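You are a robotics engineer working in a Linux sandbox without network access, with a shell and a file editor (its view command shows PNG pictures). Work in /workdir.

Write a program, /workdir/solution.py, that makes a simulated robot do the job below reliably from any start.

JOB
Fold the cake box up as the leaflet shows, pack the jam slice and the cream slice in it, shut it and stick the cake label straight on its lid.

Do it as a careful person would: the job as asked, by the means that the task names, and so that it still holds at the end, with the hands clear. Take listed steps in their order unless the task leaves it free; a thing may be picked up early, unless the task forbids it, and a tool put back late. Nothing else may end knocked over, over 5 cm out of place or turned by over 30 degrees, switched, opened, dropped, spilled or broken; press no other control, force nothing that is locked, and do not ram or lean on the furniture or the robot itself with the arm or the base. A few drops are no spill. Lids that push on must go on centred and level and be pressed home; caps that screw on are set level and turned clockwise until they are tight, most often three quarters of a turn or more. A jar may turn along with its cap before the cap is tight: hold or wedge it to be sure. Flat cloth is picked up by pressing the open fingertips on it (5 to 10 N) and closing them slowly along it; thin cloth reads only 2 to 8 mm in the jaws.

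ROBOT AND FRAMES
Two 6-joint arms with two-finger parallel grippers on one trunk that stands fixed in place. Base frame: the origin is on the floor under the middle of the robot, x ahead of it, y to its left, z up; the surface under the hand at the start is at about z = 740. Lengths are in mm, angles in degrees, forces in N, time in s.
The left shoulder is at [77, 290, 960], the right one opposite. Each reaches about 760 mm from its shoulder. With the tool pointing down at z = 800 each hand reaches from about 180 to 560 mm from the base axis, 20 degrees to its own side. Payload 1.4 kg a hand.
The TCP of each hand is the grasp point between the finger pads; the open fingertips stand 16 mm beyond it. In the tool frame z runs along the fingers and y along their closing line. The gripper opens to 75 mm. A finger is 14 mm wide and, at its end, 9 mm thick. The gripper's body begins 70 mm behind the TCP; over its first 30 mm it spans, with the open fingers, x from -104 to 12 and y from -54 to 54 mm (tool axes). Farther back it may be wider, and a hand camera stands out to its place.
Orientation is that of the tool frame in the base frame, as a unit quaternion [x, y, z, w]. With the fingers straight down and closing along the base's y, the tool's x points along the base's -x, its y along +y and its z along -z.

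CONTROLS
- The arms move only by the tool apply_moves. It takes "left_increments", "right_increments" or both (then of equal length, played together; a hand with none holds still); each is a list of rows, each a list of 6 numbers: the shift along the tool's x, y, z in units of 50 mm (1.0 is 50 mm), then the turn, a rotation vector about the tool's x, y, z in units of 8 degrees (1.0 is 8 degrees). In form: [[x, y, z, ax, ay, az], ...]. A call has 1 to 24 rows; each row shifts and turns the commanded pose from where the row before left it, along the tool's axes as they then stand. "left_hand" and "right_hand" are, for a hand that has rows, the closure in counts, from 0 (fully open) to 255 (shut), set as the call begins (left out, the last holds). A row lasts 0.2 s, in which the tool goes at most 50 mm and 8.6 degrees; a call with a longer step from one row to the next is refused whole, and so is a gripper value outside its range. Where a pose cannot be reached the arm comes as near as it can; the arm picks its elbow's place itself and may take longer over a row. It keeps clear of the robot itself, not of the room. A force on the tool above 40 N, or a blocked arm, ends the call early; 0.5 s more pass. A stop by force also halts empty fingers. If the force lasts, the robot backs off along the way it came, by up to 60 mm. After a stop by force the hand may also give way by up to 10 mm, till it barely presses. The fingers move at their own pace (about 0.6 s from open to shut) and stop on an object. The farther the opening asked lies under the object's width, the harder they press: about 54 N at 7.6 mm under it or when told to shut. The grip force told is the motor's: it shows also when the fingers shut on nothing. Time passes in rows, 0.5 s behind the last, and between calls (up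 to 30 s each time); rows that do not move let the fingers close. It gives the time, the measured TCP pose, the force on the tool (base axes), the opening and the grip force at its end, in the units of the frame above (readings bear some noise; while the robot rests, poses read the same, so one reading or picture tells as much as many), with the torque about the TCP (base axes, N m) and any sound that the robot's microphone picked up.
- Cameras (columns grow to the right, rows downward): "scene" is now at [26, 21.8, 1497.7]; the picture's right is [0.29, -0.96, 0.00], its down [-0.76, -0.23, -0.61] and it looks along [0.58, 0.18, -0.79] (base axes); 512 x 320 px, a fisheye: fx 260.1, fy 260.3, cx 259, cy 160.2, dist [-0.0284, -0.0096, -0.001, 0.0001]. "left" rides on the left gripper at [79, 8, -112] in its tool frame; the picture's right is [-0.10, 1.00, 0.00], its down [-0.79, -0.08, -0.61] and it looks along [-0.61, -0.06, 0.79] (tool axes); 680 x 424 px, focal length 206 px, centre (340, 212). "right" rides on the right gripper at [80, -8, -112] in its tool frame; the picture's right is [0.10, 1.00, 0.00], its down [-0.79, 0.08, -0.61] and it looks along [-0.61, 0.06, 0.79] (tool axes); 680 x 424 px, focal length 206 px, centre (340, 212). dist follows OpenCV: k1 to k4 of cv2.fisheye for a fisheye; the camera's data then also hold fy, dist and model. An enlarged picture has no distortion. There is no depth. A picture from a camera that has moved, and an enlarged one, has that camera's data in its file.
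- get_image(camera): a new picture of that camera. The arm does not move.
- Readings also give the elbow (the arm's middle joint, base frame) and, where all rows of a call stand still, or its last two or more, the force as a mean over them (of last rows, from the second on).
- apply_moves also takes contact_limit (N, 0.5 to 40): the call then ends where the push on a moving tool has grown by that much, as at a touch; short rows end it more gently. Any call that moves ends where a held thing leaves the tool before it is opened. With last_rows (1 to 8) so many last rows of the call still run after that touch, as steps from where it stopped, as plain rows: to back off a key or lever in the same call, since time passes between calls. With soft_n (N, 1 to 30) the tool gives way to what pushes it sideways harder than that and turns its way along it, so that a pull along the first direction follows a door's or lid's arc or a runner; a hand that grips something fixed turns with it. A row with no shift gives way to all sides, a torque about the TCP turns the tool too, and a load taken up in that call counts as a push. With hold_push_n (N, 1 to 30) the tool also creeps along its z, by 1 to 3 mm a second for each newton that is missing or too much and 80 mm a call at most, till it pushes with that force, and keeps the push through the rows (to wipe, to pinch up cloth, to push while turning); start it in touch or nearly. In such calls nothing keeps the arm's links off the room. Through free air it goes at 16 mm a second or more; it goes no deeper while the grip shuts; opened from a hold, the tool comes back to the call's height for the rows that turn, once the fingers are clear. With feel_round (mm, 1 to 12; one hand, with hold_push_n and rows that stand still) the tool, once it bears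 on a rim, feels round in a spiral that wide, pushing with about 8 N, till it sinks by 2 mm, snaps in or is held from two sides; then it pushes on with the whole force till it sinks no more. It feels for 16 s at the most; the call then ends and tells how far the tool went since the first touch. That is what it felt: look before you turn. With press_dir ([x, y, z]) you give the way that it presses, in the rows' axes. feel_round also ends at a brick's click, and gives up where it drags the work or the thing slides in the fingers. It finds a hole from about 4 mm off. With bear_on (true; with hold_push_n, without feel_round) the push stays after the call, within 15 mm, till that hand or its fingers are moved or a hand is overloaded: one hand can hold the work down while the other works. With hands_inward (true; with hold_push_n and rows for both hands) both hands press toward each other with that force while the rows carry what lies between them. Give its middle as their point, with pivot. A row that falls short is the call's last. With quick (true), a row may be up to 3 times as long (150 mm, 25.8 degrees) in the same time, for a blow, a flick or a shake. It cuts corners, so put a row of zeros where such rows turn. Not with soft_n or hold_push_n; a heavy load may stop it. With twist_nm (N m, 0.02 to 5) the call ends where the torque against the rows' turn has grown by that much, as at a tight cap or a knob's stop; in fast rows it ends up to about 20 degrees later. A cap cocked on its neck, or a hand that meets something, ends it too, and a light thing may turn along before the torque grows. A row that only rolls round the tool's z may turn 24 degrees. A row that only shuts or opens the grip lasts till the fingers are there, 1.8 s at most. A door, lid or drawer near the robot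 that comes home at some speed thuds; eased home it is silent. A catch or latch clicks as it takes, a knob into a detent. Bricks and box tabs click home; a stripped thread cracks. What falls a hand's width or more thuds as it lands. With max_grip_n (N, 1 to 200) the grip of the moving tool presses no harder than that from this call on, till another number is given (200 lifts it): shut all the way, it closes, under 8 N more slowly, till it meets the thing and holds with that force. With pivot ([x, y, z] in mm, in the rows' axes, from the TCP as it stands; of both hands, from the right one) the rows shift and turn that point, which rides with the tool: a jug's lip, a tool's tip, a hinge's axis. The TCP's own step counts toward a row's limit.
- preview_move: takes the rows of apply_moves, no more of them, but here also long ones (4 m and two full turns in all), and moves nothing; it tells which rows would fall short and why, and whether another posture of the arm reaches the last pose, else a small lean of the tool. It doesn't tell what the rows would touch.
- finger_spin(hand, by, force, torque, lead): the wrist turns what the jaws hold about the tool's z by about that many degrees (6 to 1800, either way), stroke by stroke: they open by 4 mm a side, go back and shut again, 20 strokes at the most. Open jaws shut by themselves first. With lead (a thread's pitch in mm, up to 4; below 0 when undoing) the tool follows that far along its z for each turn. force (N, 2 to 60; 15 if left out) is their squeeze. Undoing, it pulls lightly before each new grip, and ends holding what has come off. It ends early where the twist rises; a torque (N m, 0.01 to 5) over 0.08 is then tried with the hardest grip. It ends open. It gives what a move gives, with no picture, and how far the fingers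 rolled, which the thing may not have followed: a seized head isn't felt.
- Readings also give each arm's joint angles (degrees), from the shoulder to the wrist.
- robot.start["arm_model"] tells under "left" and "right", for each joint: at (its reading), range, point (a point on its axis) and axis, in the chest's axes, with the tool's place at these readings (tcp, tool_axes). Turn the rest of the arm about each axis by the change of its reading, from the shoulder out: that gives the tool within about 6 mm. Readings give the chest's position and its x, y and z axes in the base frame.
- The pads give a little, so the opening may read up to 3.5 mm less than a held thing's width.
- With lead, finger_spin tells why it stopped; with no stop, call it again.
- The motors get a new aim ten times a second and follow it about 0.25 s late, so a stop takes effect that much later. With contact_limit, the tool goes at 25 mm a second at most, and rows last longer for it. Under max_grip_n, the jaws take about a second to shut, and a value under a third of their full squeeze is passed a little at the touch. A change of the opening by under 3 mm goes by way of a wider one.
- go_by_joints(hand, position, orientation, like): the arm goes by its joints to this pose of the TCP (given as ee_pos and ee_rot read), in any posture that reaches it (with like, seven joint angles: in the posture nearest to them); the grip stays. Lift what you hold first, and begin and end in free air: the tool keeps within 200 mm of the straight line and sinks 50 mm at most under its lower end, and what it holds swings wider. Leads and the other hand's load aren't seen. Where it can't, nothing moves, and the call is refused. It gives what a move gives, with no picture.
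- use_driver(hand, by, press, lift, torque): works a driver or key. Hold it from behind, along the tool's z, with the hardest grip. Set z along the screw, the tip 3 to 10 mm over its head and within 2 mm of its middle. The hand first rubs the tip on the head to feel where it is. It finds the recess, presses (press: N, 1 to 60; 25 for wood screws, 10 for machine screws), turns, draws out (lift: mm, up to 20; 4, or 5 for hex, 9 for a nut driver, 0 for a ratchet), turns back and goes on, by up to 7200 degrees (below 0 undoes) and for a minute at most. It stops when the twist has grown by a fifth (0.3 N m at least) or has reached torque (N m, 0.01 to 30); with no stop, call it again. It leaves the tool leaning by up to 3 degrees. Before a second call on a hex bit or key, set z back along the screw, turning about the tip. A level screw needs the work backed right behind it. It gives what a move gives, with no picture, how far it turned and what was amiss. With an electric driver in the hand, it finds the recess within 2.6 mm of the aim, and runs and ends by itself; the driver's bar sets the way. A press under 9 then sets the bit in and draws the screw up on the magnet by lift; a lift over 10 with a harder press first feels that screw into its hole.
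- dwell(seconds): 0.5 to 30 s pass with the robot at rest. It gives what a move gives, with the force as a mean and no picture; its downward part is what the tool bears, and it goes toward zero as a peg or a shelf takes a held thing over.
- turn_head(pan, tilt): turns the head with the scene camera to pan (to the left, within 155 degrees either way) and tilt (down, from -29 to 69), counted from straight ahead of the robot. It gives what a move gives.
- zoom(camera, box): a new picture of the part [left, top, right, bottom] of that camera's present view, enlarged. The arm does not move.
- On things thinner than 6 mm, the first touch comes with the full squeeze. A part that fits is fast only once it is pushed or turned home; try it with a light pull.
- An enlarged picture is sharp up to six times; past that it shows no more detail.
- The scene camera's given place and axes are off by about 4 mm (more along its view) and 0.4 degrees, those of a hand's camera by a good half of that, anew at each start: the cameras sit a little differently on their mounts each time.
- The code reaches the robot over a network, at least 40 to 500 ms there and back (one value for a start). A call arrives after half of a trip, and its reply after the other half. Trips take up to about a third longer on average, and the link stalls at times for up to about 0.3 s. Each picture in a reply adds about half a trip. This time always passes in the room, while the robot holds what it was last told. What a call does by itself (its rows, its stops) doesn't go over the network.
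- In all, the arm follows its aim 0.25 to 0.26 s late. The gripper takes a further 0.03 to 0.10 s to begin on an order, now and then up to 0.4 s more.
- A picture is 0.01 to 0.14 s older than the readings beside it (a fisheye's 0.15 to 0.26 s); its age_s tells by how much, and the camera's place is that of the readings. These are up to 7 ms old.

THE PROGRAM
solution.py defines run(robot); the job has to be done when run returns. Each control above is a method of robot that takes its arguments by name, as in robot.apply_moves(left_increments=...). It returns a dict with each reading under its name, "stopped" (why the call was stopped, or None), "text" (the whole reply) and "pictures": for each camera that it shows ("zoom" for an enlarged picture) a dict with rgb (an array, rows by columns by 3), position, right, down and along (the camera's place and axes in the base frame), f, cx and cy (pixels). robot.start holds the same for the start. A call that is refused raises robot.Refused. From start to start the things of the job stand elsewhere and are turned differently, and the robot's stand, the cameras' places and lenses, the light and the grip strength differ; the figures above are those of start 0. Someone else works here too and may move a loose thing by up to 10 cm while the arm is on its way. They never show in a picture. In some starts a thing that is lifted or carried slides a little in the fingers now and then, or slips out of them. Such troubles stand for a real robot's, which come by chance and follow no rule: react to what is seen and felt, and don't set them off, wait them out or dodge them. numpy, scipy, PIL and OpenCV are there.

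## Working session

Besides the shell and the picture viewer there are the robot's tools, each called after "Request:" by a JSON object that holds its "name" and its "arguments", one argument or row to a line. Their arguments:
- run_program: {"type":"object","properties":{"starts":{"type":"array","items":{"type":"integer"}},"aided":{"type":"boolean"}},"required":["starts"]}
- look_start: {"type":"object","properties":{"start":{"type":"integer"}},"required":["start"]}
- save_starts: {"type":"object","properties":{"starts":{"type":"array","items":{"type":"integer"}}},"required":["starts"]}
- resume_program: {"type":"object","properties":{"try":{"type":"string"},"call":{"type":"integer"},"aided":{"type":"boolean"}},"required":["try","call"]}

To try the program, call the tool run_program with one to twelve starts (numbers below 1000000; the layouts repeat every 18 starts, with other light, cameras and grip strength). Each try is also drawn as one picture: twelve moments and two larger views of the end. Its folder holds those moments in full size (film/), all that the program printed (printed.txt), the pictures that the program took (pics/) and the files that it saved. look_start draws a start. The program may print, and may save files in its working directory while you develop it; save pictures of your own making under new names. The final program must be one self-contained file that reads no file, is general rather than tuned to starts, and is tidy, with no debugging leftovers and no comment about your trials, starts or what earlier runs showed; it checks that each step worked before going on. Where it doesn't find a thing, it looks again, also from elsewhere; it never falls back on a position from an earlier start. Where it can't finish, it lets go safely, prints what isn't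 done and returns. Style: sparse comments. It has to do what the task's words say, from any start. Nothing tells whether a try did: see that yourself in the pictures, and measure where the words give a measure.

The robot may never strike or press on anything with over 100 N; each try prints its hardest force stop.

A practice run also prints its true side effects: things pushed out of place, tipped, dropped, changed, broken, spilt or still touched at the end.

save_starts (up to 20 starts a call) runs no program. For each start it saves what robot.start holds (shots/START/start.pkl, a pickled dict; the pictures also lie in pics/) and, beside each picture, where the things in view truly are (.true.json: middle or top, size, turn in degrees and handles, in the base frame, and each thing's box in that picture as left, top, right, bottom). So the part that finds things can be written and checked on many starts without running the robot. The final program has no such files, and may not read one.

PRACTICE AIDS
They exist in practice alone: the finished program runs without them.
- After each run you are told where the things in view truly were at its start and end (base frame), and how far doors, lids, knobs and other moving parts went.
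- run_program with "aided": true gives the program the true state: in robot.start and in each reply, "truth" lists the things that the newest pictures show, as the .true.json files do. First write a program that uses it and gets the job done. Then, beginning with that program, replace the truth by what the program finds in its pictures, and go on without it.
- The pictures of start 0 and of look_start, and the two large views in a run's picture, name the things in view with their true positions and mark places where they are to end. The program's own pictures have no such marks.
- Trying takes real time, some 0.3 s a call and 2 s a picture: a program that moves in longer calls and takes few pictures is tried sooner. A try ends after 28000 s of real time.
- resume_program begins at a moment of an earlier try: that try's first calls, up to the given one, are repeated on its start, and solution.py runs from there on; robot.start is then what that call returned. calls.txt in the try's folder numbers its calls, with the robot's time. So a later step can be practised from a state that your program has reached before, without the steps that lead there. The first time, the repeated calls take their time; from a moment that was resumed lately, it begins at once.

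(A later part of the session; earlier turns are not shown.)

```bash
cd /workdir; cat dev/lib1.py dev/card.py
```

```text
import numpy as np, cv2, time, pickle
from scipy.spatial.transform import Rotation as Rot
np.set_printoptions(precision=1, suppress=True, linewidth=200)
RESUME=None
HANDS=('left','right')
def V(*a): return np.array(a,float)
def norm(v): return float(np.sqrt(np.dot(v,v)))
def unit(v):
    v=np.asarray(v,float); return v/norm(v)
def cross(a,b): return np.array([a[1]*b[2]-a[2]*b[1],a[2]*b[0]-a[0]*b[2],a[0]*b[1]-a[1]*b[0]])
def expm(w): return cv2.Rodrigues(np.radians(np.asarray(w,float)))[0]
def logm(R): return np.degrees(Rot.from_matrix(R).as_rotvec())
def rot(axis,deg): return expm(unit(axis)*deg)
def sind(a): return np.sin(np.radians(a))
def cosd(a): return np.cos(np.radians(a))
X,Y,Z=np.eye(3)
DOWN=np.diag([-1.,1,-1])
def frame(z,x):
    z=unit(z); x=unit(np.asarray(x,float)-z*np.dot(x,z)); return np.column_stack([x,cross(z,x),z])
def tip(p,R,off=(0,0,16),F=None): return (np.asarray(p,float)-R@V(*off),R,F,off)
JP=V([60,300,919],[80,300,960],[80,300,1224],[325,300,1284],[364.5,300,1210],[325,300,1174.7])
JA=V([0,0,-1],[0,1,0],[0,1,0],[0,1,0],[1,0,0],[0,0,1])
Q0=V(0,0,90,90,90,0); QLO=V(-148,-88,2,-88,2,-118); QHI=V(173,118,175,88,178,118)
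KP=V(80,80,80,10,10,10)
def fk(h,q):
    m=V(1,1 if h=='left' else -1,1); pts=np.vstack([JP,(281,300,1043.7)])*m; ax=JA*(m if h=='left' else -m); R=DOWN
    for j in range(6):
        Q=expm(ax[j]*(q[j]-Q0[j])); o=pts[j].copy()
        pts[j:]=(pts[j:]-o)@Q.T+o; ax[j:]=ax[j:]@Q.T; R=Q@R
    p=pts[6]
    return p,R,np.vstack([np.cross(ax,p-pts[:6]).T,ax.T]),pts[:6]
def ik(h,p,R,q=None):
    q=V(10,35,90,50,90,10) if q is None else np.array(q,float)
    for _ in range(40):
        p0,R0,J,_=fk(h,q); e=np.r_[p-p0,200*np.radians(logm(R@R0.T))]; J[3:]*=200
        if np.abs(e).max()<.02: break
        d=np.degrees(np.linalg.solve(J.T@J+4*np.eye(6),J.T@e)); q=np.clip(q+d*min(1,20/np.abs(d).max()),QLO,QHI)
    return q,norm(e)
def joints(r,h): return np.delete(V(*r[h+'_joint angles']),2)
def proj(c,P):
    d=np.asarray(P,float)-c['position']; x,y,z=d@c['right'],d@c['down'],d@c['along']
    if c.get('model')=='fisheye':
        r=np.hypot(x,y)+1e-9; t=np.arctan2(r,z); k=c['dist']; td=t*(1+k[0]*t**2+k[1]*t**4+k[2]*t**6+k[3]*t**8)
        return np.stack([c['cx']+c['f']*td*x/r,c['cy']+c['fy']*td*y/r],-1)
    return np.stack([c['cx']+c['f']*x/z,c['cy']+c['f']*y/z],-1)
STD=('clock','left_','right_','chest','head pan','left joints','right joints')
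class Bot:
    strict=True
    def __init__(s,robot):
        s.r=robot; s.last=s.reply=robot.start; s.n=0; s.log={}; s.mem={}; s.hist=[]
        s.off={h:np.zeros(6) for h in HANDS}
        s.cmd={h:s.read(h) for h in HANDS}; s.aim=dict(s.cmd)
        if RESUME:
            s.n,s.log=RESUME[0],pickle.loads(bytes.fromhex(RESUME[1])); s.cmd,s.aim,s.off,s.mem=pickle.loads(s.log[s.n])
    def call(s,name,**kw):
        r=getattr(s.r,name)(**kw); s.n+=1
        if 'left_ee_pos' in r: s.last=r
        s.reply=r
        ex=[l for l in r['text'].split('\n') if not l.startswith(STD) and l!='taken' and 'times; it has' not in l]
        if 'commanded pose is now the measured' in r['text'] or 'out of reach' in r['text']:
            for h in s.cmd:
                if h+'_increments' in kw: s.cmd[h]=s.read(h)
        ex=[l[:260] for l in ex if not l.startswith('stops so far')]
        if ex: print(f'  [{s.n}]',ex)
        s.hist.append((s.n,name,kw,dict(s.cmd),{k:v for k,v in r.items() if k not in('pictures',)},{k:{a:b for a,b in v.items() if a!='rgb'} for k,v in r.get('pictures',{}).items()}))
        pickle.dump(s.hist,open('hist.pkl','wb'))
        s.save()
        if s.strict and name=='apply_moves' and (r['stopped'] or 'out of reach' in r['text']): raise RuntimeError('cut short')
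        return r
    def save(s):
        s.log[s.n]=pickle.dumps((s.cmd,s.aim,s.off,s.mem)); pickle.dump(s.log,open('state.pkl','wb'))
    def read(s,h):
        return np.array(s.last[h+'_ee_pos']),Rot.from_quat(s.last[h+'_ee_rot']).as_matrix()
    def q(s,h): return joints(s.last,h)
    def shift(s,h,sign,p,R,F=None,off=(0,0,16)):
        q,_=ik(h,p,R,s.q(h)); a,A,J,_=fk(h,q); dq=sign*s.off[h]
        if F is not None: dq=dq+np.degrees(J.T@np.r_[F,cross(R@V(*off),F)]/1000/KP)
        b,B=fk(h,q+dq)[:2]
        return p+b-a,B@A.T@R
    def pose(s,h): return s.shift(h,1,*s.read(h))
    def at(s,h,off=(0,0,16)):
        p,R=s.pose(h); return p+R@V(*off)
    def path(s,left=None,right=None,step=35,turn=7,hold=0,raw=False,**kw):
        T={h:t for h,t in(('left',left),('right',right)) if t is not None}
        if not raw:
            if hasattr(type(s.r),'physical'): s.r.physical(s.aim,T,kw)
            for h,t in T.items(): s.aim[h]=t[-1]
            T={h:[s.shift(h,-1,*w) for w in t] for h,t in T.items()}
        rows={h:[] for h in T}; poses={h:[] for h in T}; cur=dict(s.cmd)
        for k in range(max(len(t) for t in T.values())):
            n=1; tg={h:t[min(k,len(t)-1)] for h,t in T.items()}
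            for h,(p,R) in tg.items():
                p0,R0=cur[h]
                n=max(n,int(np.ceil(norm(p-p0)/step)),int(np.ceil(norm(logm(R0.T@R))/turn)))
            for h,(p,R) in tg.items():
                p0,R0=cur[h]; w=logm(R0.T@R)/n
                for i in range(n):
                    Ri=R0@expm(w*i)
                    rows[h].append([float(x) for x in(*(Ri.T@(p-p0)/n/50),*(w/8))])
                    poses[h].append((p0+(p-p0)*(i+1)/n,R0@expm(w*(i+1))))
                cur[h]=(p,R)
        for h in T: rows[h]+=[[0.]*6]*hold; poses[h]+=[cur[h]]*hold
        N=len(rows[h])
        for i in range(0,N,24):
            for h in T: s.cmd[h]=poses[h][min(i+24,N)-1]
            s.call('apply_moves',**{h+'_increments':r[i:i+24] for h,r in rows.items()},**kw)
            if s.last['stopped'] or 'out of reach' in s.last['text']: break
        return s.last
    def move(s,left=None,right=None,**kw):
        return s.path(None if left is None else [left],None if right is None else [right],**kw)
    def still(s,hands,n=1,**kw):
        return s.call('apply_moves',**{h+'_increments':[[0.]*6]*n for h in hands},**kw)
    def grip(s,h,gap,n=1,**kw):
        return s.still([h],n,**{h+'_hand':int(round(np.clip(255*(1-gap/75),0,255)))},**kw)
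    def settle(s,*hands,n=2,tol=.7):
        for _ in range(n):
            T={}
            for h in hands:
                p,R=s.pose(h); dp=s.aim[h][0]-p; w=logm(s.aim[h][1]@R.T)
                if norm(dp)>tol or norm(w)>tol: T[h]=(s.cmd[h][0]+dp,expm(w)@s.cmd[h][1])
            if not T: break
            s.move(**T,raw=True)
    def expect(s,*touch,**A): s.mem.setdefault('A',{}).update(A); s.mem['touch']=touch
    def local(s,p): return s.mem['B'].T@(p-s.mem['O']) if 'O' in s.mem else p
    def show(s,tag='',hands=HANDS,off=(0,0,16)):
        for h in hands:
            p,R=s.read(h); pc,Rc=s.cmd[h]; B=s.mem.get('B',np.eye(3)); Rt=B.T@s.pose(h)[1]
            print(f'[{s.n}]',tag,h[0],s.local(s.at(h,off)),'lean',np.degrees(np.arctan2(-Rt[:2,2],-Rt[2,2])),'err',B.T@(p-pc),B.T@logm(R@Rc.T),'F',B.T@V(*s.last[h+'_force']),'q',np.round(s.q(h)).astype(int),'gap',s.last[h+'_finger_gap'],s.last[h+'_gripper_force'])
    def pic(s,cam): return s.call('get_image',camera=cam)['pictures'][cam]
    def zoom(s,cam,c,P,half):
        u,v=proj(c,P); H,W=c['rgb'].shape[:2]
        u=np.clip(u,half,W-half); v=np.clip(v,half,H-half)
        return s.call('zoom',camera=cam,box=[int(u-half),int(v-half),int(u+half),int(v+half)])['pictures']['zoom']
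    def truth(s):
        return {t['name'].replace('cake box ',''):t for t in s.reply.get('truth',[])}
    def angles(s,tag=''):
        T=s.truth(); b=T.get('cake box',{})
        print(f'[{s.n}]',tag,b.get('centre'),b.get('yaw'),b.get('tilt'),{''.join(w[0] for w in n.split()):int(t['now']) for n,t in sorted(T.items()) if 'now' in t})
def mirror(half): return half+[(-u,v) for u,v in half[::-1]]
def panel_table():
    notch=[(10.5*sind(a),-98+10.5*cosd(a)) for a in(0,45,90)]
    corner=[(51.3+22*cosd(a),212.1+22*sind(a)) for a in(0,30,60,90)]
    ear=[(83.3,48.6),(121,48.6),(125.2,53),(125.2,81),(100,95.5),(83.3,97)]
    wing=[(77.3,100.5),(84,101.6),(90.7,104.1),(100.7,111.6),(121.4,138.3),(121.4,167.8),(77.3,182.6)]
    T={'base':(None,None,None,mirror([(85.6,-46),(85.6,46)])),
       'fw':('base',(0,-46),(0,-1),mirror(notch+[(83.3,-98),(83.3,-46)])),
       'bw':('base',(0,46),(0,1),mirror([(83.3,46),(83.3,98)])),
       'l':('bw',(0,98),(0,1),mirror([(77.3,98),(77.3,187.6)])),
       'tf':('l',(0,187.6),(0,1),mirror([(73.3,187.6)]+corner))}
    for n,s in(('r',1),('l',-1)):
        for name,parent,u,poly in(('fe','fw',83.3,[(u,-v) for u,v in ear]),('be','bw',83.3,ear),('lw','l',77.3,wing),
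                ('ow','base',85.6,[(85.6,-47),(137.9,-47),(137.9,47),(85.6,47)]),
                ('wt',n+'ow',137.9,[(137.9,-44.2),(142.6,-44),(142.6,44),(137.9,44.2)]),
                ('iw',n+'wt',142.6,[(142.6,-44),(193.3,-41.2),(193.3,41.2),(142.6,44)])):
            T[n+name]=(parent,(s*u,0),(s,0),[(s*a,c) for a,c in poly])
    return T
PANELS=panel_table()
def fold(A):
    """turn and shift of every panel in the box's frame, for the hinge angles A"""
    F={}
    for name,(parent,at,out,_) in PANELS.items():
        if parent is None: F[name]=(np.eye(3),Z*.75); continue
        R,t=F[parent]; Q=expm(V(out[1],-out[0],0)*A.get(name,0)); h=V(*at,0); F[name]=(R@Q,t+R@(h-Q@h))
    return F
```

```bash
cd /workdir; cat dev/x1.py dev/x2.py dev/x3.py dev/e31.py
```

```text
def where(b):
    t=b.truth()['cake box']; O=V(*t['centre'][:2],740)
    if 'd' not in b.mem: b.mem['d']=(b.mem['O']-O,b.mem['B']@rot(Z,-t['yaw']))
    O=O+b.mem['d'][0]; B=b.mem['d'][1]@rot(Z,t['yaw']); b.mem.update(O=O,B=B)
    return O,B,lambda u,v,z:O+B@V(u,v,z)
def ang(b,*names):
    T={''.join(w[0] for w in n.split()):t['now'] for n,t in b.truth().items() if 'now' in t}
    K=b.mem.setdefault('ang',{}); K.update(T)
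    return [K.get(n,0)+(0 if n in T else .001) for n in names]
def boxat(b):
    t=b.truth().get('cake box',{}); return t.get('centre'),t.get('yaw'),t.get('tilt')
def hold(b,h,P,R,N,gap=40):
    b.move(**{h:tip(P+Z*60,R),h+'_hand':int(255*(1-gap/75))},step=48,turn=8.5); b.move(**{h:tip(P+Z*6,R)}); b.settle(h)
    b.path(**{h:[tip(P,R,F=-Z*4),tip(P,R,F=-Z*N)]},step=15,hold=1); b.show('hold',[h])
def unhold(b,h,P,R):
    b.path(**{h:[tip(P,R,F=-Z*3),tip(P+Z*8,R),tip(P+Z*80,R)]},step=20)
def load(b,h,I=(0,0,16)):
    """force at tool point I and left-over moment, from the joints' sag"""
    q=ik(h,*b.read(h),b.q(h))[0]; qc=ik(h,*b.cmd[h],q)[0]; p,R,J,_=fk(h,q); w=np.linalg.solve(J.T,KP*np.radians(qc-q)*1000)
    return w[:3],w[3:]-cross(R@V(*I),w[:3])
SIDE={'right':1,'left':-1}; KC=.033
def moment(a,n): return KC*n*min(a,9.6+.4*a)
def both(b,f,pts,**kw): return b.path(**{h:[f(h,*p) for p in pts] for h in HANDS},**kw)
def flapfn(b,v,uh,n):
    O,B,W=where(b); U,Vv=B[:,0],B[:,1]
    def f(h,a,r,dz=0,lean=-3,P=0,N=0,m=1):
        s=SIDE[h]; R=rot(Vv,s*lean)@frame(-Z,-Vv); d=s*U*cosd(a)+Z*sind(a); nn=-s*U*sind(a)+Z*cosd(a)
        return tip(W(s*uh,v,0)+d*r+Z*dz,R,(0,8*s,16),-d*P-Z*N+nn*m*moment(a,n)/r)
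    return f
OTHER={'left':'right','right':'left'}
def pinon(b,h,P,R,N=12,gap=0,I=(0,0,16)):
    b.move(**{h:tip(P+Z*70,R,I),h+'_hand':int(255*(1-gap/75))},step=48,turn=8.5); b.move(**{h:tip(P+Z*6,R,I)}); b.settle(h,n=1)
    b.path(**{h:[tip(P,R,I,-Z*4),tip(P,R,I,-Z*N)]},step=15); b.mem['pin',h]=(P,R,I)
def unpin(b,h,up=80):
    P,R,I=b.mem['pin',h]; b.path(**{h:[tip(P,R,I,-Z*3),tip(P+Z*8,R,I),tip(P+Z*up,R,I)]},step=25)
def arcfn(H,o,cam,face=8,tilt=np.eye(3)):
    R0=tilt@frame(-Z,cam); ax=cross(Z,o); I=(0,-face*np.sign(R0[:,1]@o),16)
    def f(a,r,dz=0,lean=-3,P=0,N=0,F=0):
        d=o*cosd(a)+Z*sind(a); n=Z*cosd(a)-o*sind(a)
        return tip(H+d*r+Z*dz,rot(ax,lean)@R0,I,-d*P-Z*N+n*F)
    f.I=I
    return f
def lift(b,h,f,L,top=45,P=5):
    b.move(**{h:f(0,L+8,65),h+'_hand':255},step=48,turn=8.5); b.move(**{h:f(0,L+8,5)}); b.settle(h)
    b.path(**{h:[f(0,L+8,0,-3,0,5),f(0,L,0,-3,3,5),f(0,L,0,-3,P+1,4)]},step=8,hold=1)
    if top: b.path(**{h:[f(a,L,0,-3,P) for a in(6,12,20,30,45) if a<=top]},step=5)
def st(b,t,h,I,*names): print(b.n,t,ang(b,*names),boxat(b),b.local(b.at(h,I)),b.mem['B'].T@load(b,h,I)[0])
def park(b,*hs): b.move(**{h:(V(260,-SIDE[h]*300,930),DOWN) for h in hs},step=48,turn=8.5)
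def shift_slice(b,name,to,yaw2,h='left'):
    t=b.truth()[name]; d=b.mem['d'][0]; P=V(*t['centre'][:2],745)+d; yaw=(t['yaw']+135)%180-135
    R=rot(Z,yaw)@DOWN; R2=rot(Z,yaw2)@DOWN; Q=V(*to,745)
    b.move(**{h:tip(P+Z*70,R),h+'_hand':0},step=48,turn=8.5); b.move(**{h:tip(P+Z*30,R)}); b.settle(h,n=1); b.move(**{h:tip(P,R)},step=15)
    b.grip(h,0,1,max_grip_n=8); b.show('grip',[h])
    b.path(**{h:[tip(P+Z*50,R),tip(Q+Z*50,R2),tip(Q+Z*8,R2),tip(Q,R2)]},hold=1); b.grip(h,75,1,max_grip_n=200); b.move(**{h:tip(Q+Z*80,R2)}); print(b.truth().get(name))
def sideflap(b,h):
    O,B,W=where(b); U,Vv=B[:,0],B[:,1]; s=SIDE[h]; g=OTHER[h]; nm=[h[0]+n for n in('ow','wt','iw')]
    pinon(b,g,W(-s*45,-15,1.5),rot(Vv,-s*15)@frame(-Z,-Vv),I=(0,8*s,16))
    f=arcfn(W(s*141,-22,0),s*U,-Vv); lift(b,h,f,52); st(b,45,h,f.I,*nm)
    for p in((60,52,-3,0,3),(75,52,-8,6,2),(95,40,0,15,1,0,1),(120,38,0,20,0,0,1),(145,38,0,20,0,0,1),(168,38,2,20,0,9)):
        b.move(**{h:f(*p)},step=8); st(b,p[0],h,f.I,*nm)
    b.path(**{h:[f(160,38,2,20),f(130,42,0,20),f(105,55,0,20),f(95,90,0,10)]},step=15); unpin(b,g); st(b,'rest',h,f.I,*nm)
def carry(b,h,s,cam,O2,yaw2,uh=138,n=8):
    O,B,W=where(b); yaw=np.degrees(np.arctan2(B[1,0],B[0,0])); L=frame(-Z,cam); G=V(s*uh,0,28)
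    def f(t,dz=0):
        Bt=rot(Z,yaw+(yaw2-yaw)*t); return tip(O+(V(*O2,740)-O)*t+Bt@G+Z*dz,Bt@L)
    b.move(**{h:f(0,65),h+'_hand':100},step=48,turn=8.5); b.move(**{h:f(0,30)}); b.settle(h,n=1); b.move(**{h:f(0)},step=15)
    b.grip(h,0,1,max_grip_n=20); b.show('grip',[h]); print(boxat(b))
    b.path(**{h:[f(t/n) for t in range(1,n+1)]},hold=1); b.grip(h,45,1,max_grip_n=200); b.move(**{h:f(1,50)}); print('carried',boxat(b))
    b.mem.update(O=V(*O2,740),B=rot(Z,yaw2))
def cnt(gap): return int(255*(1-gap/75))
def holder(b,h,u=45,v=-22,lean=22,N=9):
    O,B,W=where(b); U,Vv=B[:,0],B[:,1]; s=SIDE[h]
    pinon(b,h,W(s*u,v,1.5),rot(Vv,s*lean)@rot(U,5)@frame(-Z,-Vv),N,I=(0,-8*s,16))
def clamp(b,h,u=141,z=24,gap=30,v=-8,N=3,lean=10,back=0):
    O,B,W=where(b); U,Vv=B[:,0],B[:,1]; s=SIDE[h]; R=rot(U,back)@frame(-Z,-Vv); P=W(s*u,v,z); b.expect(h[0]+'iw',h[0]+'ow',h[0]+'wt')
    b.move(**{h:tip(P+Z*65,R),h+'_hand':cnt(gap)},step=48,turn=8.5); b.move(**{h:tip(P+Z*36,R)}); b.settle(h,n=1); b.move(**{h:tip(P,R)},step=15)
    b.grip(h,0,1,max_grip_n=25); Q=rot(Vv,s*lean); b.move(**{h:tip(P-Z*z+Q@Z*z,Q@R,F=-Z*N)}); b.mem['clamp',h]=(P,R,gap)
def unclamp(b,h):
    P,R,gap=b.mem['clamp',h]; b.expect(h[0]+'iw',h[0]+'ow',h[0]+'wt'); b.move(**{h:tip(P,R)}); b.grip(h,gap,1,max_grip_n=200); b.move(**{h:tip(P+Z*70,R)})
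def ear(b,h,t,top=150):
    O,B,W=where(b); U,Vv=B[:,0],B[:,1]; s=SIDE[h]; nm=('fw',h[0]+'fe') if t<0 else('bw',h[0]+'be',h[0]+'lw','l')
    def e(wall,a,up=0,yaw=None,r=33,z=25,N=0):
        d=Vv*t*cosd(wall)+Z*sind(wall); n=Z*cosd(wall)-Vv*t*sind(wall)
        P=W(s*83.3,t*46,.7)+d*z+(s*U*cosd(a)+n*sind(a))*r
        y=a if yaw is None else yaw; o=s*U*cosd(y)-t*Vv*sind(y); R=rot(cross(Z,o),28*(t>0))@frame(-Z,t*o)
        return tip(P-R[:,2]*up,R,F=-Z*N)
    w,a0=ang(b,*nm[:2]); I=(0,0,16); b.expect(**dict(zip(nm,ang(b,*nm))))
    k=dict(yaw=max(a0,14)) if t<0 else {}; gap=36 if t<0 else 22
    b.move(**{h:e(w,a0,up=65,**k),h+'_hand':cnt(gap)},step=48,turn=8.5); b.move(**{h:e(w,a0,up=28,**k)}); b.settle(h,n=1); b.move(**{h:e(w,a0,**k)},step=15); st(b,'down',h,I,*nm)
    b.expect(*nm[:2])
    b.move(**{h:e(w,14) if t<0 else e(88,0)},step=10)
    b.grip(h,0,1,max_grip_n=8); st(b,'grip',h,I,*nm)
    for a in(45,90,120,top,88):
        b.expect(*nm[:2],**{nm[0]:90,nm[1]:a}); b.move(**{h:e(90,a,N=1.5)},step=10); st(b,a,h,I,*nm)
    b.grip(h,24,1,max_grip_n=200); b.move(**{h:e(88,85,up=60)},step=20); st(b,'rest',h,I,*nm); b.expect(**{nm[0]:78,nm[1]:80})
def side(b,h):
    O,B,W=where(b); U,Vv=B[:,0],B[:,1]; s=SIDE[h]; nm=('fw','bw')+tuple(h[0]+n for n in('fe','be','ow','wt','iw'))
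    def f(u,z,lean,gap,P=0,N=0): return tip(W(s*u,0,z),rot(Vv,s*lean)@rot(U,12)@frame(-Z,-Vv),(0,-s*gap/2,16),-s*U*P-Z*N)
    def a(al,r,P): return f(85.6+r*cosd(al),r*sind(al),0,75,P,-1)
    I=(0,-s*37.5,16); b.expect(*nm[4:])
    b.move(**{h:f(153,80,0,75),h+'_hand':0},step=48,turn=8.5); b.settle(h,n=1); b.path(**{h:[f(153,5,0,75),f(151,0,0,75,0,5),f(143,0,0,75,3,5),f(143,0,0,75,6,4)]},step=12,hold=1); st(b,'down',h,I,*nm)
    for p in((15,57,5),(35,57,4),(55,56,3),(72,55,2)):
        b.move(**{h:a(*p)},step=6); st(b,p[0],h,I,*nm)
    b.path(**{h:[f(90,50,0,75,2),f(86.5,43,20,75,1)]},step=8); st(b,'up',h,I,*nm); b.move(**{h:f(86.5,43,45,75,1)},step=8); st(b,'tilt',h,I,*nm)
    for z,lean,gap in((43,45,58),(43,45,40),(42,0,40),(30,0,28),(24,0,16)):
        b.move(**{h:f(86.5,z,lean,gap,1),h+'_hand':cnt(gap)},step=8,hold=1); st(b,(z,lean,gap),h,(0,-s*gap/2,16),*nm)
    b.move(**{h:f(86.5,26,0,6),h+'_hand':255},max_grip_n=12,hold=5); st(b,'shut',h,(0,0,16),*nm); b.show('',[h])
    O,B,W=where(b); U,Vv=B[:,0],B[:,1]; I=(0,0,16)
    def f(z,lean=0,N=0,du=0): return tip(W(s*(83.3+du),0,z),rot(Vv,s*lean)@rot(U,12)@frame(-Z,-Vv),F=-Z*N)
    done=lambda:ang(b,nm[5])[0]>80
    for N in(14,21,27):
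        b.move(**{h:f(22,0,N)},step=12,hold=1); st(b,N,h,I,*nm)
        if done() or b.local(b.at(h))[2]<12: break
    if not done():
        b.move(**{h:f(20)}); b.move(**{h:f(38),h+'_hand':cnt(9)},hold=1); b.move(**{h:f(38,18,0,-4),h+'_hand':255},hold=3); st(b,'tilt',h,I,*nm)
        for p in((36,18,12,-4),(34,18,22,-4),(30,8,22,-3),(26,0,22)):
            b.move(**{h:f(*p)},step=12,hold=1); st(b,p,h,I,*nm)
    z=b.local(b.at(h))[2]; b.move(**{h:f(z)}); b.grip(h,24,1,max_grip_n=200); st(b,'open',h,I,*nm); b.move(**{h:f(90)},step=20); st(b,'rest',h,I,*nm)
def run(robot):
    b=Bot(robot); b.mem['ang']=dict(fw=84,bw=73,l=-36,tf=34,lfe=-29,rfe=-29,liw=83,lwt=9,riw=83,rwt=9); b.expect(**b.mem['ang']); b.mem.update(O=V(372,1,740),B=rot(Z,-91))
    clamp(b,'left'); ear(b,'right',-1); ear(b,'right',1); unclamp(b,'left'); b.move(right=(V(330,-200,900),DOWN)); holder(b,'left'); side(b,'right'); unpin(b,'left'); park(b,*HANDS); b.pic('scene'); b.angles()
```

Request:
{"name": "resume_program", "arguments": {
  "try": "045_start3",
  "call": 157,
  "aided": true
}}

```text
start 3: the program ran to its end; ended at 327 s after 70 calls; force stops 0; side effects: none; picture: runs/050_start3/film.png
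truly, at the start (base frame, mm): cake box middle [407.0, -41.0, 741.0], turned -89.0 degrees; jam slice middle [354.0, 199.0, 753.0], turned -63.0 degrees; cake box inside top [411.0, -41.0, 742.0], turned -89.0 degrees; cream slice middle [621.0, 228.0, 753.0], turned -139.0 degrees; cake label middle [468.0, -371.0, 815.0], turned -108.0 degrees; cake box right front ear middle [339.0, -145.0, 741.0], turned to -0.0 degrees (shut 90.0, open 0.0); cake box left front ear middle [335.0, 61.0, 741.0], turned to -0.0 degrees (shut 90.0, open 0.0); cake box right outer wall middle [409.0, -153.0, 741.0], turned to -0.0 degrees (shut 90.0, open 0.0); cake box right wall top middle [409.0, -181.0, 741.0], turned to -0.0 degrees (shut 90.0, open 0.0); cake box front wall middle [335.0, -42.0, 741.0], turned to 0.0 degrees (shut 90.0, open 0.0); cake box right inner wall middle [410.0, -209.0, 741.0], turned to -0.0 degrees (shut 90.0, open 0.0); cake box left outer wall middle [405.0, 71.0, 741.0], turned to -0.0 degrees (shut 90.0, open 0.0); cake box left wall top middle [405.0, 99.0, 741.0], turned to -0.0 degrees (shut 90.0, open 0.0); cake box left inner wall middle [404.0, 127.0, 741.0], turned to -0.0 degrees (shut 90.0, open 0.0); cake box right back ear middle [479.0, -143.0, 741.0], turned to 0.0 degrees (shut 90.0, open 0.0); cake box left back ear middle [475.0, 63.0, 741.0], turned to 0.0 degrees (shut 90.0, open 0.0)
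truly, at the end (base frame, mm): cake box middle [372.0, -1.0, 741.0], turned -91.0 degrees; jam slice middle [336.0, 356.0, 753.0], turned -1.0 degrees; cake box inside top [376.0, -1.0, 742.0], turned -91.0 degrees; cream slice middle [621.0, 228.0, 753.0], turned -139.0 degrees; cake label middle [468.0, -371.0, 815.0], turned -108.0 degrees; cake box left inner wall middle [374.0, 142.0, 768.0], turned to 80.9 degrees (shut 90.0, open 0.0); cake box right wall top middle [371.0, -120.0, 783.0], turned to 29.1 degrees (shut 90.0, open 0.0); cake box left front ear middle [314.0, 101.0, 763.0], turned to -26.4 degrees (shut 90.0, open 0.0); cake box right inner wall middle [371.0, -97.0, 793.0], turned to 83.5 degrees (shut 90.0, open 0.0); cake box left wall top middle [374.0, 139.0, 742.0], turned to 7.7 degrees (shut 90.0, open 0.0); cake box right front ear middle [340.0, -88.0, 768.0], turned to 78.0 degrees (shut 90.0, open 0.0); cake box right outer wall middle [371.0, -103.0, 761.0], turned to 50.1 degrees (shut 90.0, open 0.0); cake box left outer wall middle [374.0, 111.0, 741.0], turned to 0.6 degrees (shut 90.0, open 0.0); cake box right back ear middle [408.0, -90.0, 770.0], turned to 73.9 degrees (shut 90.0, open 0.0); cake box left back ear middle [428.0, 102.0, 764.0], turned to -0.7 degrees (shut 90.0, open 0.0); label feeder middle [513.0, -386.0, 777.0], turned -108.0 degrees
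truly, parts that move: cake box right front ear turns from 90 (shut) to 0 (open) degrees: -0 at the start, -28.7 to 148 on the way, 78 at the end; cake box left front ear turns from 90 (shut) to 0 (open) degrees: -0 at the start, -29 to -0 on the way, -26.4 at the end; cake box right outer wall turns from 90 (shut) to 0 (open) degrees: -0 at the start, -0.3 to 92 on the way, 50.1 at the end; cake box right wall top turns from 90 (shut) to 0 (open) degrees: -0 at the start, -0 to 55.6 on the way, 29.1 at the end; cake box front wall turns from 90 (shut) to 0 (open) degrees: 0 at the start, 0 to 89.8 on the way, 79.3 at the end; cake box right inner wall turns from 90 (shut) to 0 (open) degrees: -0 at the start, -0 to 133.4 on the way, 83.5 at the end; cake box left outer wall turns from 90 (shut) to 0 (open) degrees: -0 at the start, -3.2 to 0.7 on the way, 0.6 at the end; cake box left wall top turns from 90 (shut) to 0 (open) degrees: -0 at the start, -0 to 9 on the way, 7.7 at the end
2 [79.5, 69.7, 86.1, 84.0, 76.8, 9.9, 83.2] ([373.0, 2.0, 741.0], -90.0, 0) [95.1  4.2 55.4] [-4.2  5.1  0.5]
205 up [79.5, 69.6, 89.4, 89.3, 89.8, 8.8, 82.9] ([373.0, 2.0, 741.0], -90.0, 0) [84.2  1.8 42.4] [ 3.9 -5.9  0.3]
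206 tilt [79.5, 69.6, 89.7, 89.7, 90.2, 8.8, 82.9] ([373.0, 2.0, 741.0], -90.0, 0) [85.2 -0.  42.2] [ 1.1 -2.2  0.1]
207 (43, 45, 58) [79.5, 69.6, 90.9, 90.5, 90.6, 8.8, 82.8] ([373.0, 2.0, 741.0], -90.0, 0) [84.6  0.9 44.6] [ 1.3 -1.3 -2. ]
208 (43, 45, 40) [79.4, 69.4, 99.1, 94.6, 92.0, 8.8, 82.8] ([373.0, 2.0, 741.0], -90.0, 0) [83.9  1.6 47.5] [ 0.4 -3.6 -3.6]
209 (42, 0, 40) [79.4, 69.4, 89.8, 89.9, 90.4, 10.3, 103.1] ([373.0, 2.0, 741.0], -90.0, 0) [82.6  0.2 43.3] [-2.4  2.6 -0.3]
210 (30, 0, 28) [79.4, 69.3, 90.1, 90.1, 90.5, 12.3, 122.8] ([373.0, 2.0, 741.0], -90.0, 0) [83.4  1.5 34.2] [ 1.7 -0.9 -2.1]
211 (24, 0, 16) [79.4, 69.3, 89.6, 89.6, 90.2, 19.1, 133.4] ([373.0, 2.0, 741.0], -90.0, 0) [83.6  2.  31.1] [ 4.6 -6.6 -4. ]
212 shut [79.4, 69.3, 89.9, 90.0, 90.5, 52.0, 127.0] ([373.0, 2.0, 741.0], -90.0, 0) [81.2  1.6 29. ] [ 4.3 -5.3 -1.6]
[212]  r [81.2  1.6 29. ] lean [  0.1 -12.1] err [-2.3  1.6  3. ] [0.1 0.1 0.4] F [1.5 0.  1.1] q [ 34  35 105  31  96  38] gap 5.7 15.2
213 14 [79.4, 69.4, 89.9, 89.9, 90.4, 54.9, 124.6] ([373.0, 2.0, 741.0], -90.0, 0) [83.1 -1.5 24.8] [  5.   -5.4 -15.9]
214 21 [79.3, 69.3, 89.9, 89.9, 90.4, 55.6, 124.0] ([373.0, 2.0, 741.0], -90.0, 0) [83.7 -3.3 10.8] [  4.5  -4.9 -14.7]
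217 tilt [79.4, 69.3, 89.8, 89.9, 90.4, 34.5, 129.6] ([373.0, 1.0, 741.0], -90.0, 0) [80.4 -0.  33.1] [ 7.1 -7.8  1.8]
218 (36, 18, 12, -4) [79.4, 69.3, 89.8, 89.9, 90.4, 34.8, 129.4] ([373.0, 1.0, 741.0], -90.0, 0) [82.3 -0.5 31.2] [  5.5  -4.3 -10.6]
219 (34, 18, 22, -4) [79.4, 69.3, 89.7, 89.7, 90.3, 36.3, 128.2] ([373.0, 1.0, 741.0], -90.0, 0) [84.5 -3.  29.3] [  4.9  -3.5 -21.4]
220 (30, 8, 22, -3) [79.4, 69.3, 89.6, 89.6, 90.2, 51.2, 123.0] ([373.0, 1.0, 741.0], -90.0, 0) [83.8 -4.3 17.7] [  4.5  -4.  -15.3]
221 (26, 0, 22) [79.4, 69.2, 90.0, 90.0, 90.5, 54.2, 124.2] ([372.0, -1.0, 741.0], -91.0, 0) [ 86.  -10.9   2.1] [ 0.7 -0.5 -9.1]
223 open [79.3, 69.2, 89.4, 89.4, 90.0, 47.1, 121.6] ([372.0, -1.0, 741.0], -91.0, 0) [83.1 -3.9  4.2] [-2.2  4.1 -1.8]
224 rest [79.3, 69.2, 78.0, 74.0, 50.2, 29.1, 83.5] ([372.0, -1.0, 741.0], -91.0, 0) [80.9 -1.8 85.8] [ 2.7 -2.1  1.6]
[227]  [372.0, -1.0, 741.0] -91.0 0 {'lbe': 0, 'lfe': -26, 'liw': 80, 'low': 0, 'lwt': 7, 'rbe': 73, 'rfe': 78, 'riw': 83, 'row': 50, 'rwt': 29}
```

```bash
cd /workdir; cat dev/e26.py dev/e30.py; cat dev/fake.py; cat res.sh
```

```text
def run(robot):
    b=Bot(robot); where(b); shift_slice(b,'jam slice',(330,360),0)
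    sideflap(b,'left'); sideflap(b,'right'); park(b,'left')
    carry(b,'right',1,-Y,(355,-70),0); park(b,*HANDS); b.pic('scene'); b.angles()
def sidepose(b,h,u):
    O,B,W=where(b); U,Vv=B[:,0],B[:,1]; s=SIDE[h]
    def f(v,z,lean,Fv=0,N=0,edge=1):
        return tip(W(u,v,z),rot(U,s*lean)@frame(-Z,-U),(0,8*s*edge,16),Vv*Fv-Z*N)
    return f
def front(b):
    O,B,W=where(b); U,Vv=B[:,0],B[:,1]; h='right'; nm=('fw','lfe','rfe')
    pinon(b,'left',W(-22,22,1.5),rot(U,-35)@frame(-Z,-U),16,I=(0,8,16)); st(b,'pin','left',(0,8,16))
    f=arcfn(W(-22,-46,0),-Vv,-U); lift(b,h,f,52,P=7); st(b,45,h,f.I,*nm)
    for p in((60,52,-3,0,4,0,1),(75,52,-8,8,2,0,3),(95,40,0,20,1,0,5),(120,38,0,30,0,0,6),(145,36,0,33,0,0,7),(168,36,2,33,0,16)):
        b.move(**{h:f(*p)},step=8); st(b,p[0],h,f.I,*nm)
    b.path(right=[f(160,36,2,33,0,5),f(130,38,0,30),f(85,42,0,20),f(75,80,0,10)],step=15); unpin(b,'left'); st(b,'rest',h,f.I,*nm)
def back(b):
    O,B,W=where(b); U,Vv=B[:,0],B[:,1]; nm=('fw','bw','l','tf','lbe')
    h='left'; g=arcfn(W(-22,187.6,0),Vv,-U); r=sidepose(b,'right',-22)
    b.move(left=g(0,55,65),right=r(-10,85,20),step=48,turn=8.5)
    pinon(b,'right',W(-22,138,1.5),rot(U,35)@frame(-Z,-U),16,I=(0,-8,16)); st(b,'pin','right',(0,-8,16),*nm)
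    lift(b,h,g,46.4,P=7); st(b,45,h,g.I,*nm)
    for p in((60,46,-2,0,4,0,1),(75,46,-6,8,2,0,3),(95,37,0,20,1,0,5),(115,35,0,30,0,0,7)):
        b.move(left=g(*p),step=8); st(b,p[0],h,g.I,*nm)
    b.path(left=[g(80,38,0,25),g(45,44,0,25),g(40,80,5,25)],step=12); st(b,'off',h,g.I,*nm)
    unpin(b,'right')
    pinon(b,'right',W(-22,-2,1.5),rot(U,25)@frame(-Z,-U),16,I=(0,-8,16)); st(b,'pin','right',(0,-8,16),*nm)
    def z(be,th,ps,P=0,Ft=0,d=22):
        e=lambda a:Vv*cosd(a)+Z*sind(a)
        return tip(W(-22,46,.7)+52*e(be)+89.6*e(th)+d*e(ps),rot(U,ps-90)@frame(-Z,-U),F=-P*e(th)+Ft*e(th+90))
    I=(0,0,16); ps=ang(b,'tf')[0]; assert ps>35
    b.move(left=z(0,0,ps,d=62),left_hand=173); b.settle(h,n=1); b.move(left=z(0,0,ps),step=15); b.grip(h,0,1,max_grip_n=35); st(b,'grip',h,I,*nm); b.show('',[h])
    for p in((15,22,55,-2,1),(35,47,70,-2,1),(55,70,82,-2,1),(78,93,92,-2,2),(55,55,75,-1,0),(35,20,55,0,-1),(30,0,45,3,-1),(45,-5,45,6),(65,8,45,7),(90,30,55,8),(110,50,68,9),(130,70,82,10)):
        b.move(left=z(*p),step=18); st(b,p[:3],h,I,*nm)
    b.path(right=[r(-2,1.5,25,0,3,-1),r(-8,14,25,0,0,-1),r(-30,62,25,0,0,-1),r(-80,80,30,0,0,-1),r(-130,90,30)],step=15); st(b,'free',h,I,*nm)
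    for p in((145,78,88,14),(160,84,92,24),(140,80,88,6),(110,65,80,0),(88,52,75,0)):
        b.move(left=z(*p),step=15); st(b,p[:3],h,I,*nm)
    b.grip(h,30,1,max_grip_n=200); b.move(left=z(88,52,75,d=75)); st(b,'rest',h,I,*nm)
def run(robot):
    b=Bot(robot); back(b); park(b,*HANDS); b.pic('scene'); b.angles()
"""dry run of solution.py: python3 dev/fake.py RUN CALL"""
import sys,glob,os,builtins
src=open('/workdir/solution.py').read(); geo=open('/workdir/dev/geo2.py').read()
import pickle
run=sys.argv[1]; call=int(sys.argv[2])
hist=pickle.load(open(glob.glob(f'/workdir/runs/{run}*/hist.pkl')[0],'rb')); H=[h for h in hist if h[0]<=call]
truth={}
for h in H:
    for t in h[4].get('truth',[]): truth[t['name']]=t
last=[h[4] for h in H if 'left_ee_pos' in h[4]][-1]
os.makedirs('/tmp/fake',exist_ok=True); os.chdir('/tmp/fake')
say=print; exec(src); exec(geo)
if len(sys.argv)<4: print=lambda *a,**k:None
class Fake:
    class Refused(Exception): pass
    def __init__(s):
        s.cmd=dict(H[-1][3]); s.q={h:joints(last,h) for h in HANDS}; s.gap={h:last[h+'_finger_gap'] for h in HANDS}; s.n=call; s.start=s.rep()
    def rep(s):
        r=dict(text='',stopped=None,truth=list(truth.values()),clock=0,pictures={})
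        for h in HANDS:
            p,R=s.cmd[h]; r.update({h+'_ee_pos':p,h+'_ee_rot':Rot.from_matrix(R).as_quat(),h+'_joint angles':np.insert(s.q[h],2,0),h+'_finger_gap':s.gap[h],h+'_gripper_force':0,h+'_force':[0,0,0],h+'_moment':[0,0,0]})
        return r
    def apply_moves(s,**kw):
        s.n+=1; W={}
        for h in HANDS:
            if h+'_hand' in kw: s.gap[h]=75*(1-kw[h+'_hand']/255)
        N=max(len(kw.get(h+'_increments',[])) for h in HANDS)
        for i in range(N):
            for h in HANDS:
                if h+'_increments' in kw:
                    r=V(*kw[h+'_increments'][i]); p,R=s.cmd[h]; s.cmd[h]=(p+R@r[:3]*50,R@expm(r[3:]*8))
                    if norm(r[:3])>1.001 or norm(r[3:])>1.075: W['step']=(0,i)
                    s.q[h],e=ik(h,*s.cmd[h],s.q[h]); m=np.minimum(s.q[h]-QLO,QHI-s.q[h])
                    if e>.5 or m.min()<2: W[h+' reach']=min(W.get(h+' reach',(9,)),(round(float(m.min()-e),1),i,list(np.round(s.q[h]).astype(int).tolist())))
            S={h:spheres(h,s.q[h],s.gap[h]) for h in HANDS}; d=clear(*S.values())
            if d[0]<6: W['arms']=min(W.get('arms',(99,)),(round(d[0]),i,*d[1:]))
            for h in HANDS:
                d=deck(S[h])
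                if d[0]<12: W[h+' deck']=min(W.get(h+' deck',(99,)),(round(d[0]),i,d[1]))
        s.warn(W); return s.rep()
    def physical(s,aim,T,kw):
        W={}; cur={h:aim[h][:2] for h in HANDS}; q=dict(s.q); gap={h:75*(1-kw[h+'_hand']/255) if h+'_hand' in kw else s.gap[h] for h in HANDS}
        for k in range(max(len(t) for t in T.values())):
            nx={h:T[h][min(k,len(T[h])-1)][:2] if h in T else cur[h] for h in HANDS}
            n=int(max(norm(nx[h][0]-cur[h][0])/25+norm(logm(nx[h][1]@cur[h][1].T))/12 for h in HANDS))+1
            for f in np.arange(1,n+1)/n:
                S={}
                for h in HANDS:
                    q[h],e=ik(h,cur[h][0]*(1-f)+nx[h][0]*f,expm(logm(nx[h][1]@cur[h][1].T)*f)@cur[h][1],q[h]); S[h]=a=spheres(h,q[h],gap[h])
                    if e>.5: W['P '+h+' reach']=(round(e),k)
                    m=len(WR)+len(BODY); z=a[:m,2]-a[:m,3]-742
                    if z.min()<4: W['P '+h+' table']=min(W.get('P '+h+' table',(99,)),(round(z.min()),k,part(z.argmin())))
                    d=deck(a)
                    if d[0]<4: W['P '+h+' deck']=min(W.get('P '+h+' deck',(99,)),(round(d[0]),k,d[1]))
                    l=truth['cake label']; Bf=rot(Z,l['yaw']); c=np.abs((a[:,:3]-V(*l['centre'][:2],777)-Bf@V(0,49,0))@Bf)-(60,59,38); d=np.linalg.norm(np.maximum(c,0),axis=1)-a[:,3]
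                    if d.min()<6: W['P '+h+' feeder']=min(W.get('P '+h+' feeder',(99,)),(round(d.min()),k,part(d.argmin())))
                if 'A' in BOT[0].mem:
                    for h in T:
                        for nm_,v_ in card_hits(*fk(h,q[h])[:2],gap[h],BOT[0].mem['O'],BOT[0].mem['B'],BOT[0].mem['A']).items():
                            if nm_ not in BOT[0].mem.get('touch',()): W[h[0]+'>'+nm_]=min(W.get(h[0]+'>'+nm_,(99,)),(*v_,k))
                d=clear(*S.values())
                if d[0]<6: W['P arms']=min(W.get('P arms',(99,)),(round(d[0]),k,*d[1:]))
            cur=nx
        s.warn(W)
    def warn(s,W):
        if W:
            f=sys._getframe(); ls=[]
            while f:
                if f.f_code.co_filename=='<string>': ls.append(f'{f.f_code.co_name}:{f.f_lineno-NL}')
                f=f.f_back
            say(s.n,[l for l in ls[::-1] if l.split(':')[0] not in('path','move','call','apply_moves','warn','physical')],W)
    def get_image(s,camera): s.n+=1; r=s.rep(); r['pictures']={camera:dict(rgb=np.zeros((424,680,3),np.uint8),position=X,right=X,down=Y,along=Z,f=200,cx=340,cy=212)}; return r
    def zoom(s,**k): return s.get_image('zoom')
    def __getattr__(s,n):
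        def f(**k): s.n+=1; return s.rep()
        return f
NL=src[:src.index('def run(')].count('\n')
if "ang" in globals(): _a=ang; ang=lambda b,*n:[45 if x=="tf" else y for x,y in zip(n,_a(b,*n))]
where=lambda b:(b.mem['O'],b.mem['B'],lambda u,v,z,O=b.mem['O'],B=b.mem['B']:O+B@V(u,v,z))
BOT=[]; _i=Bot.__init__
def _j(s,r): _i(s,r); BOT.append(s)
Bot.__init__=_j
Bot.settle=lambda *a,**k:None
Bot.save=lambda s:None
run_=globals()['run']; run_(Fake()); say('dry run done')
#!/bin/bash
# res.sh rundir call files... : build solution.py for a resume
cd /workdir; R=$1; N=$2; shift; shift
cat "$@" > solution.py
python3 - <<P
import pickle,glob
f=glob.glob('runs/$R*/**/state.pkl',recursive=True)[0]
log=pickle.load(open(f,'rb')); log={$N:log[$N]}
open('solution.py','a').write('\nRESUME=($N,%r)\n'%pickle.dumps(log).hex())
P
python3 -m py_compile solution.py
```

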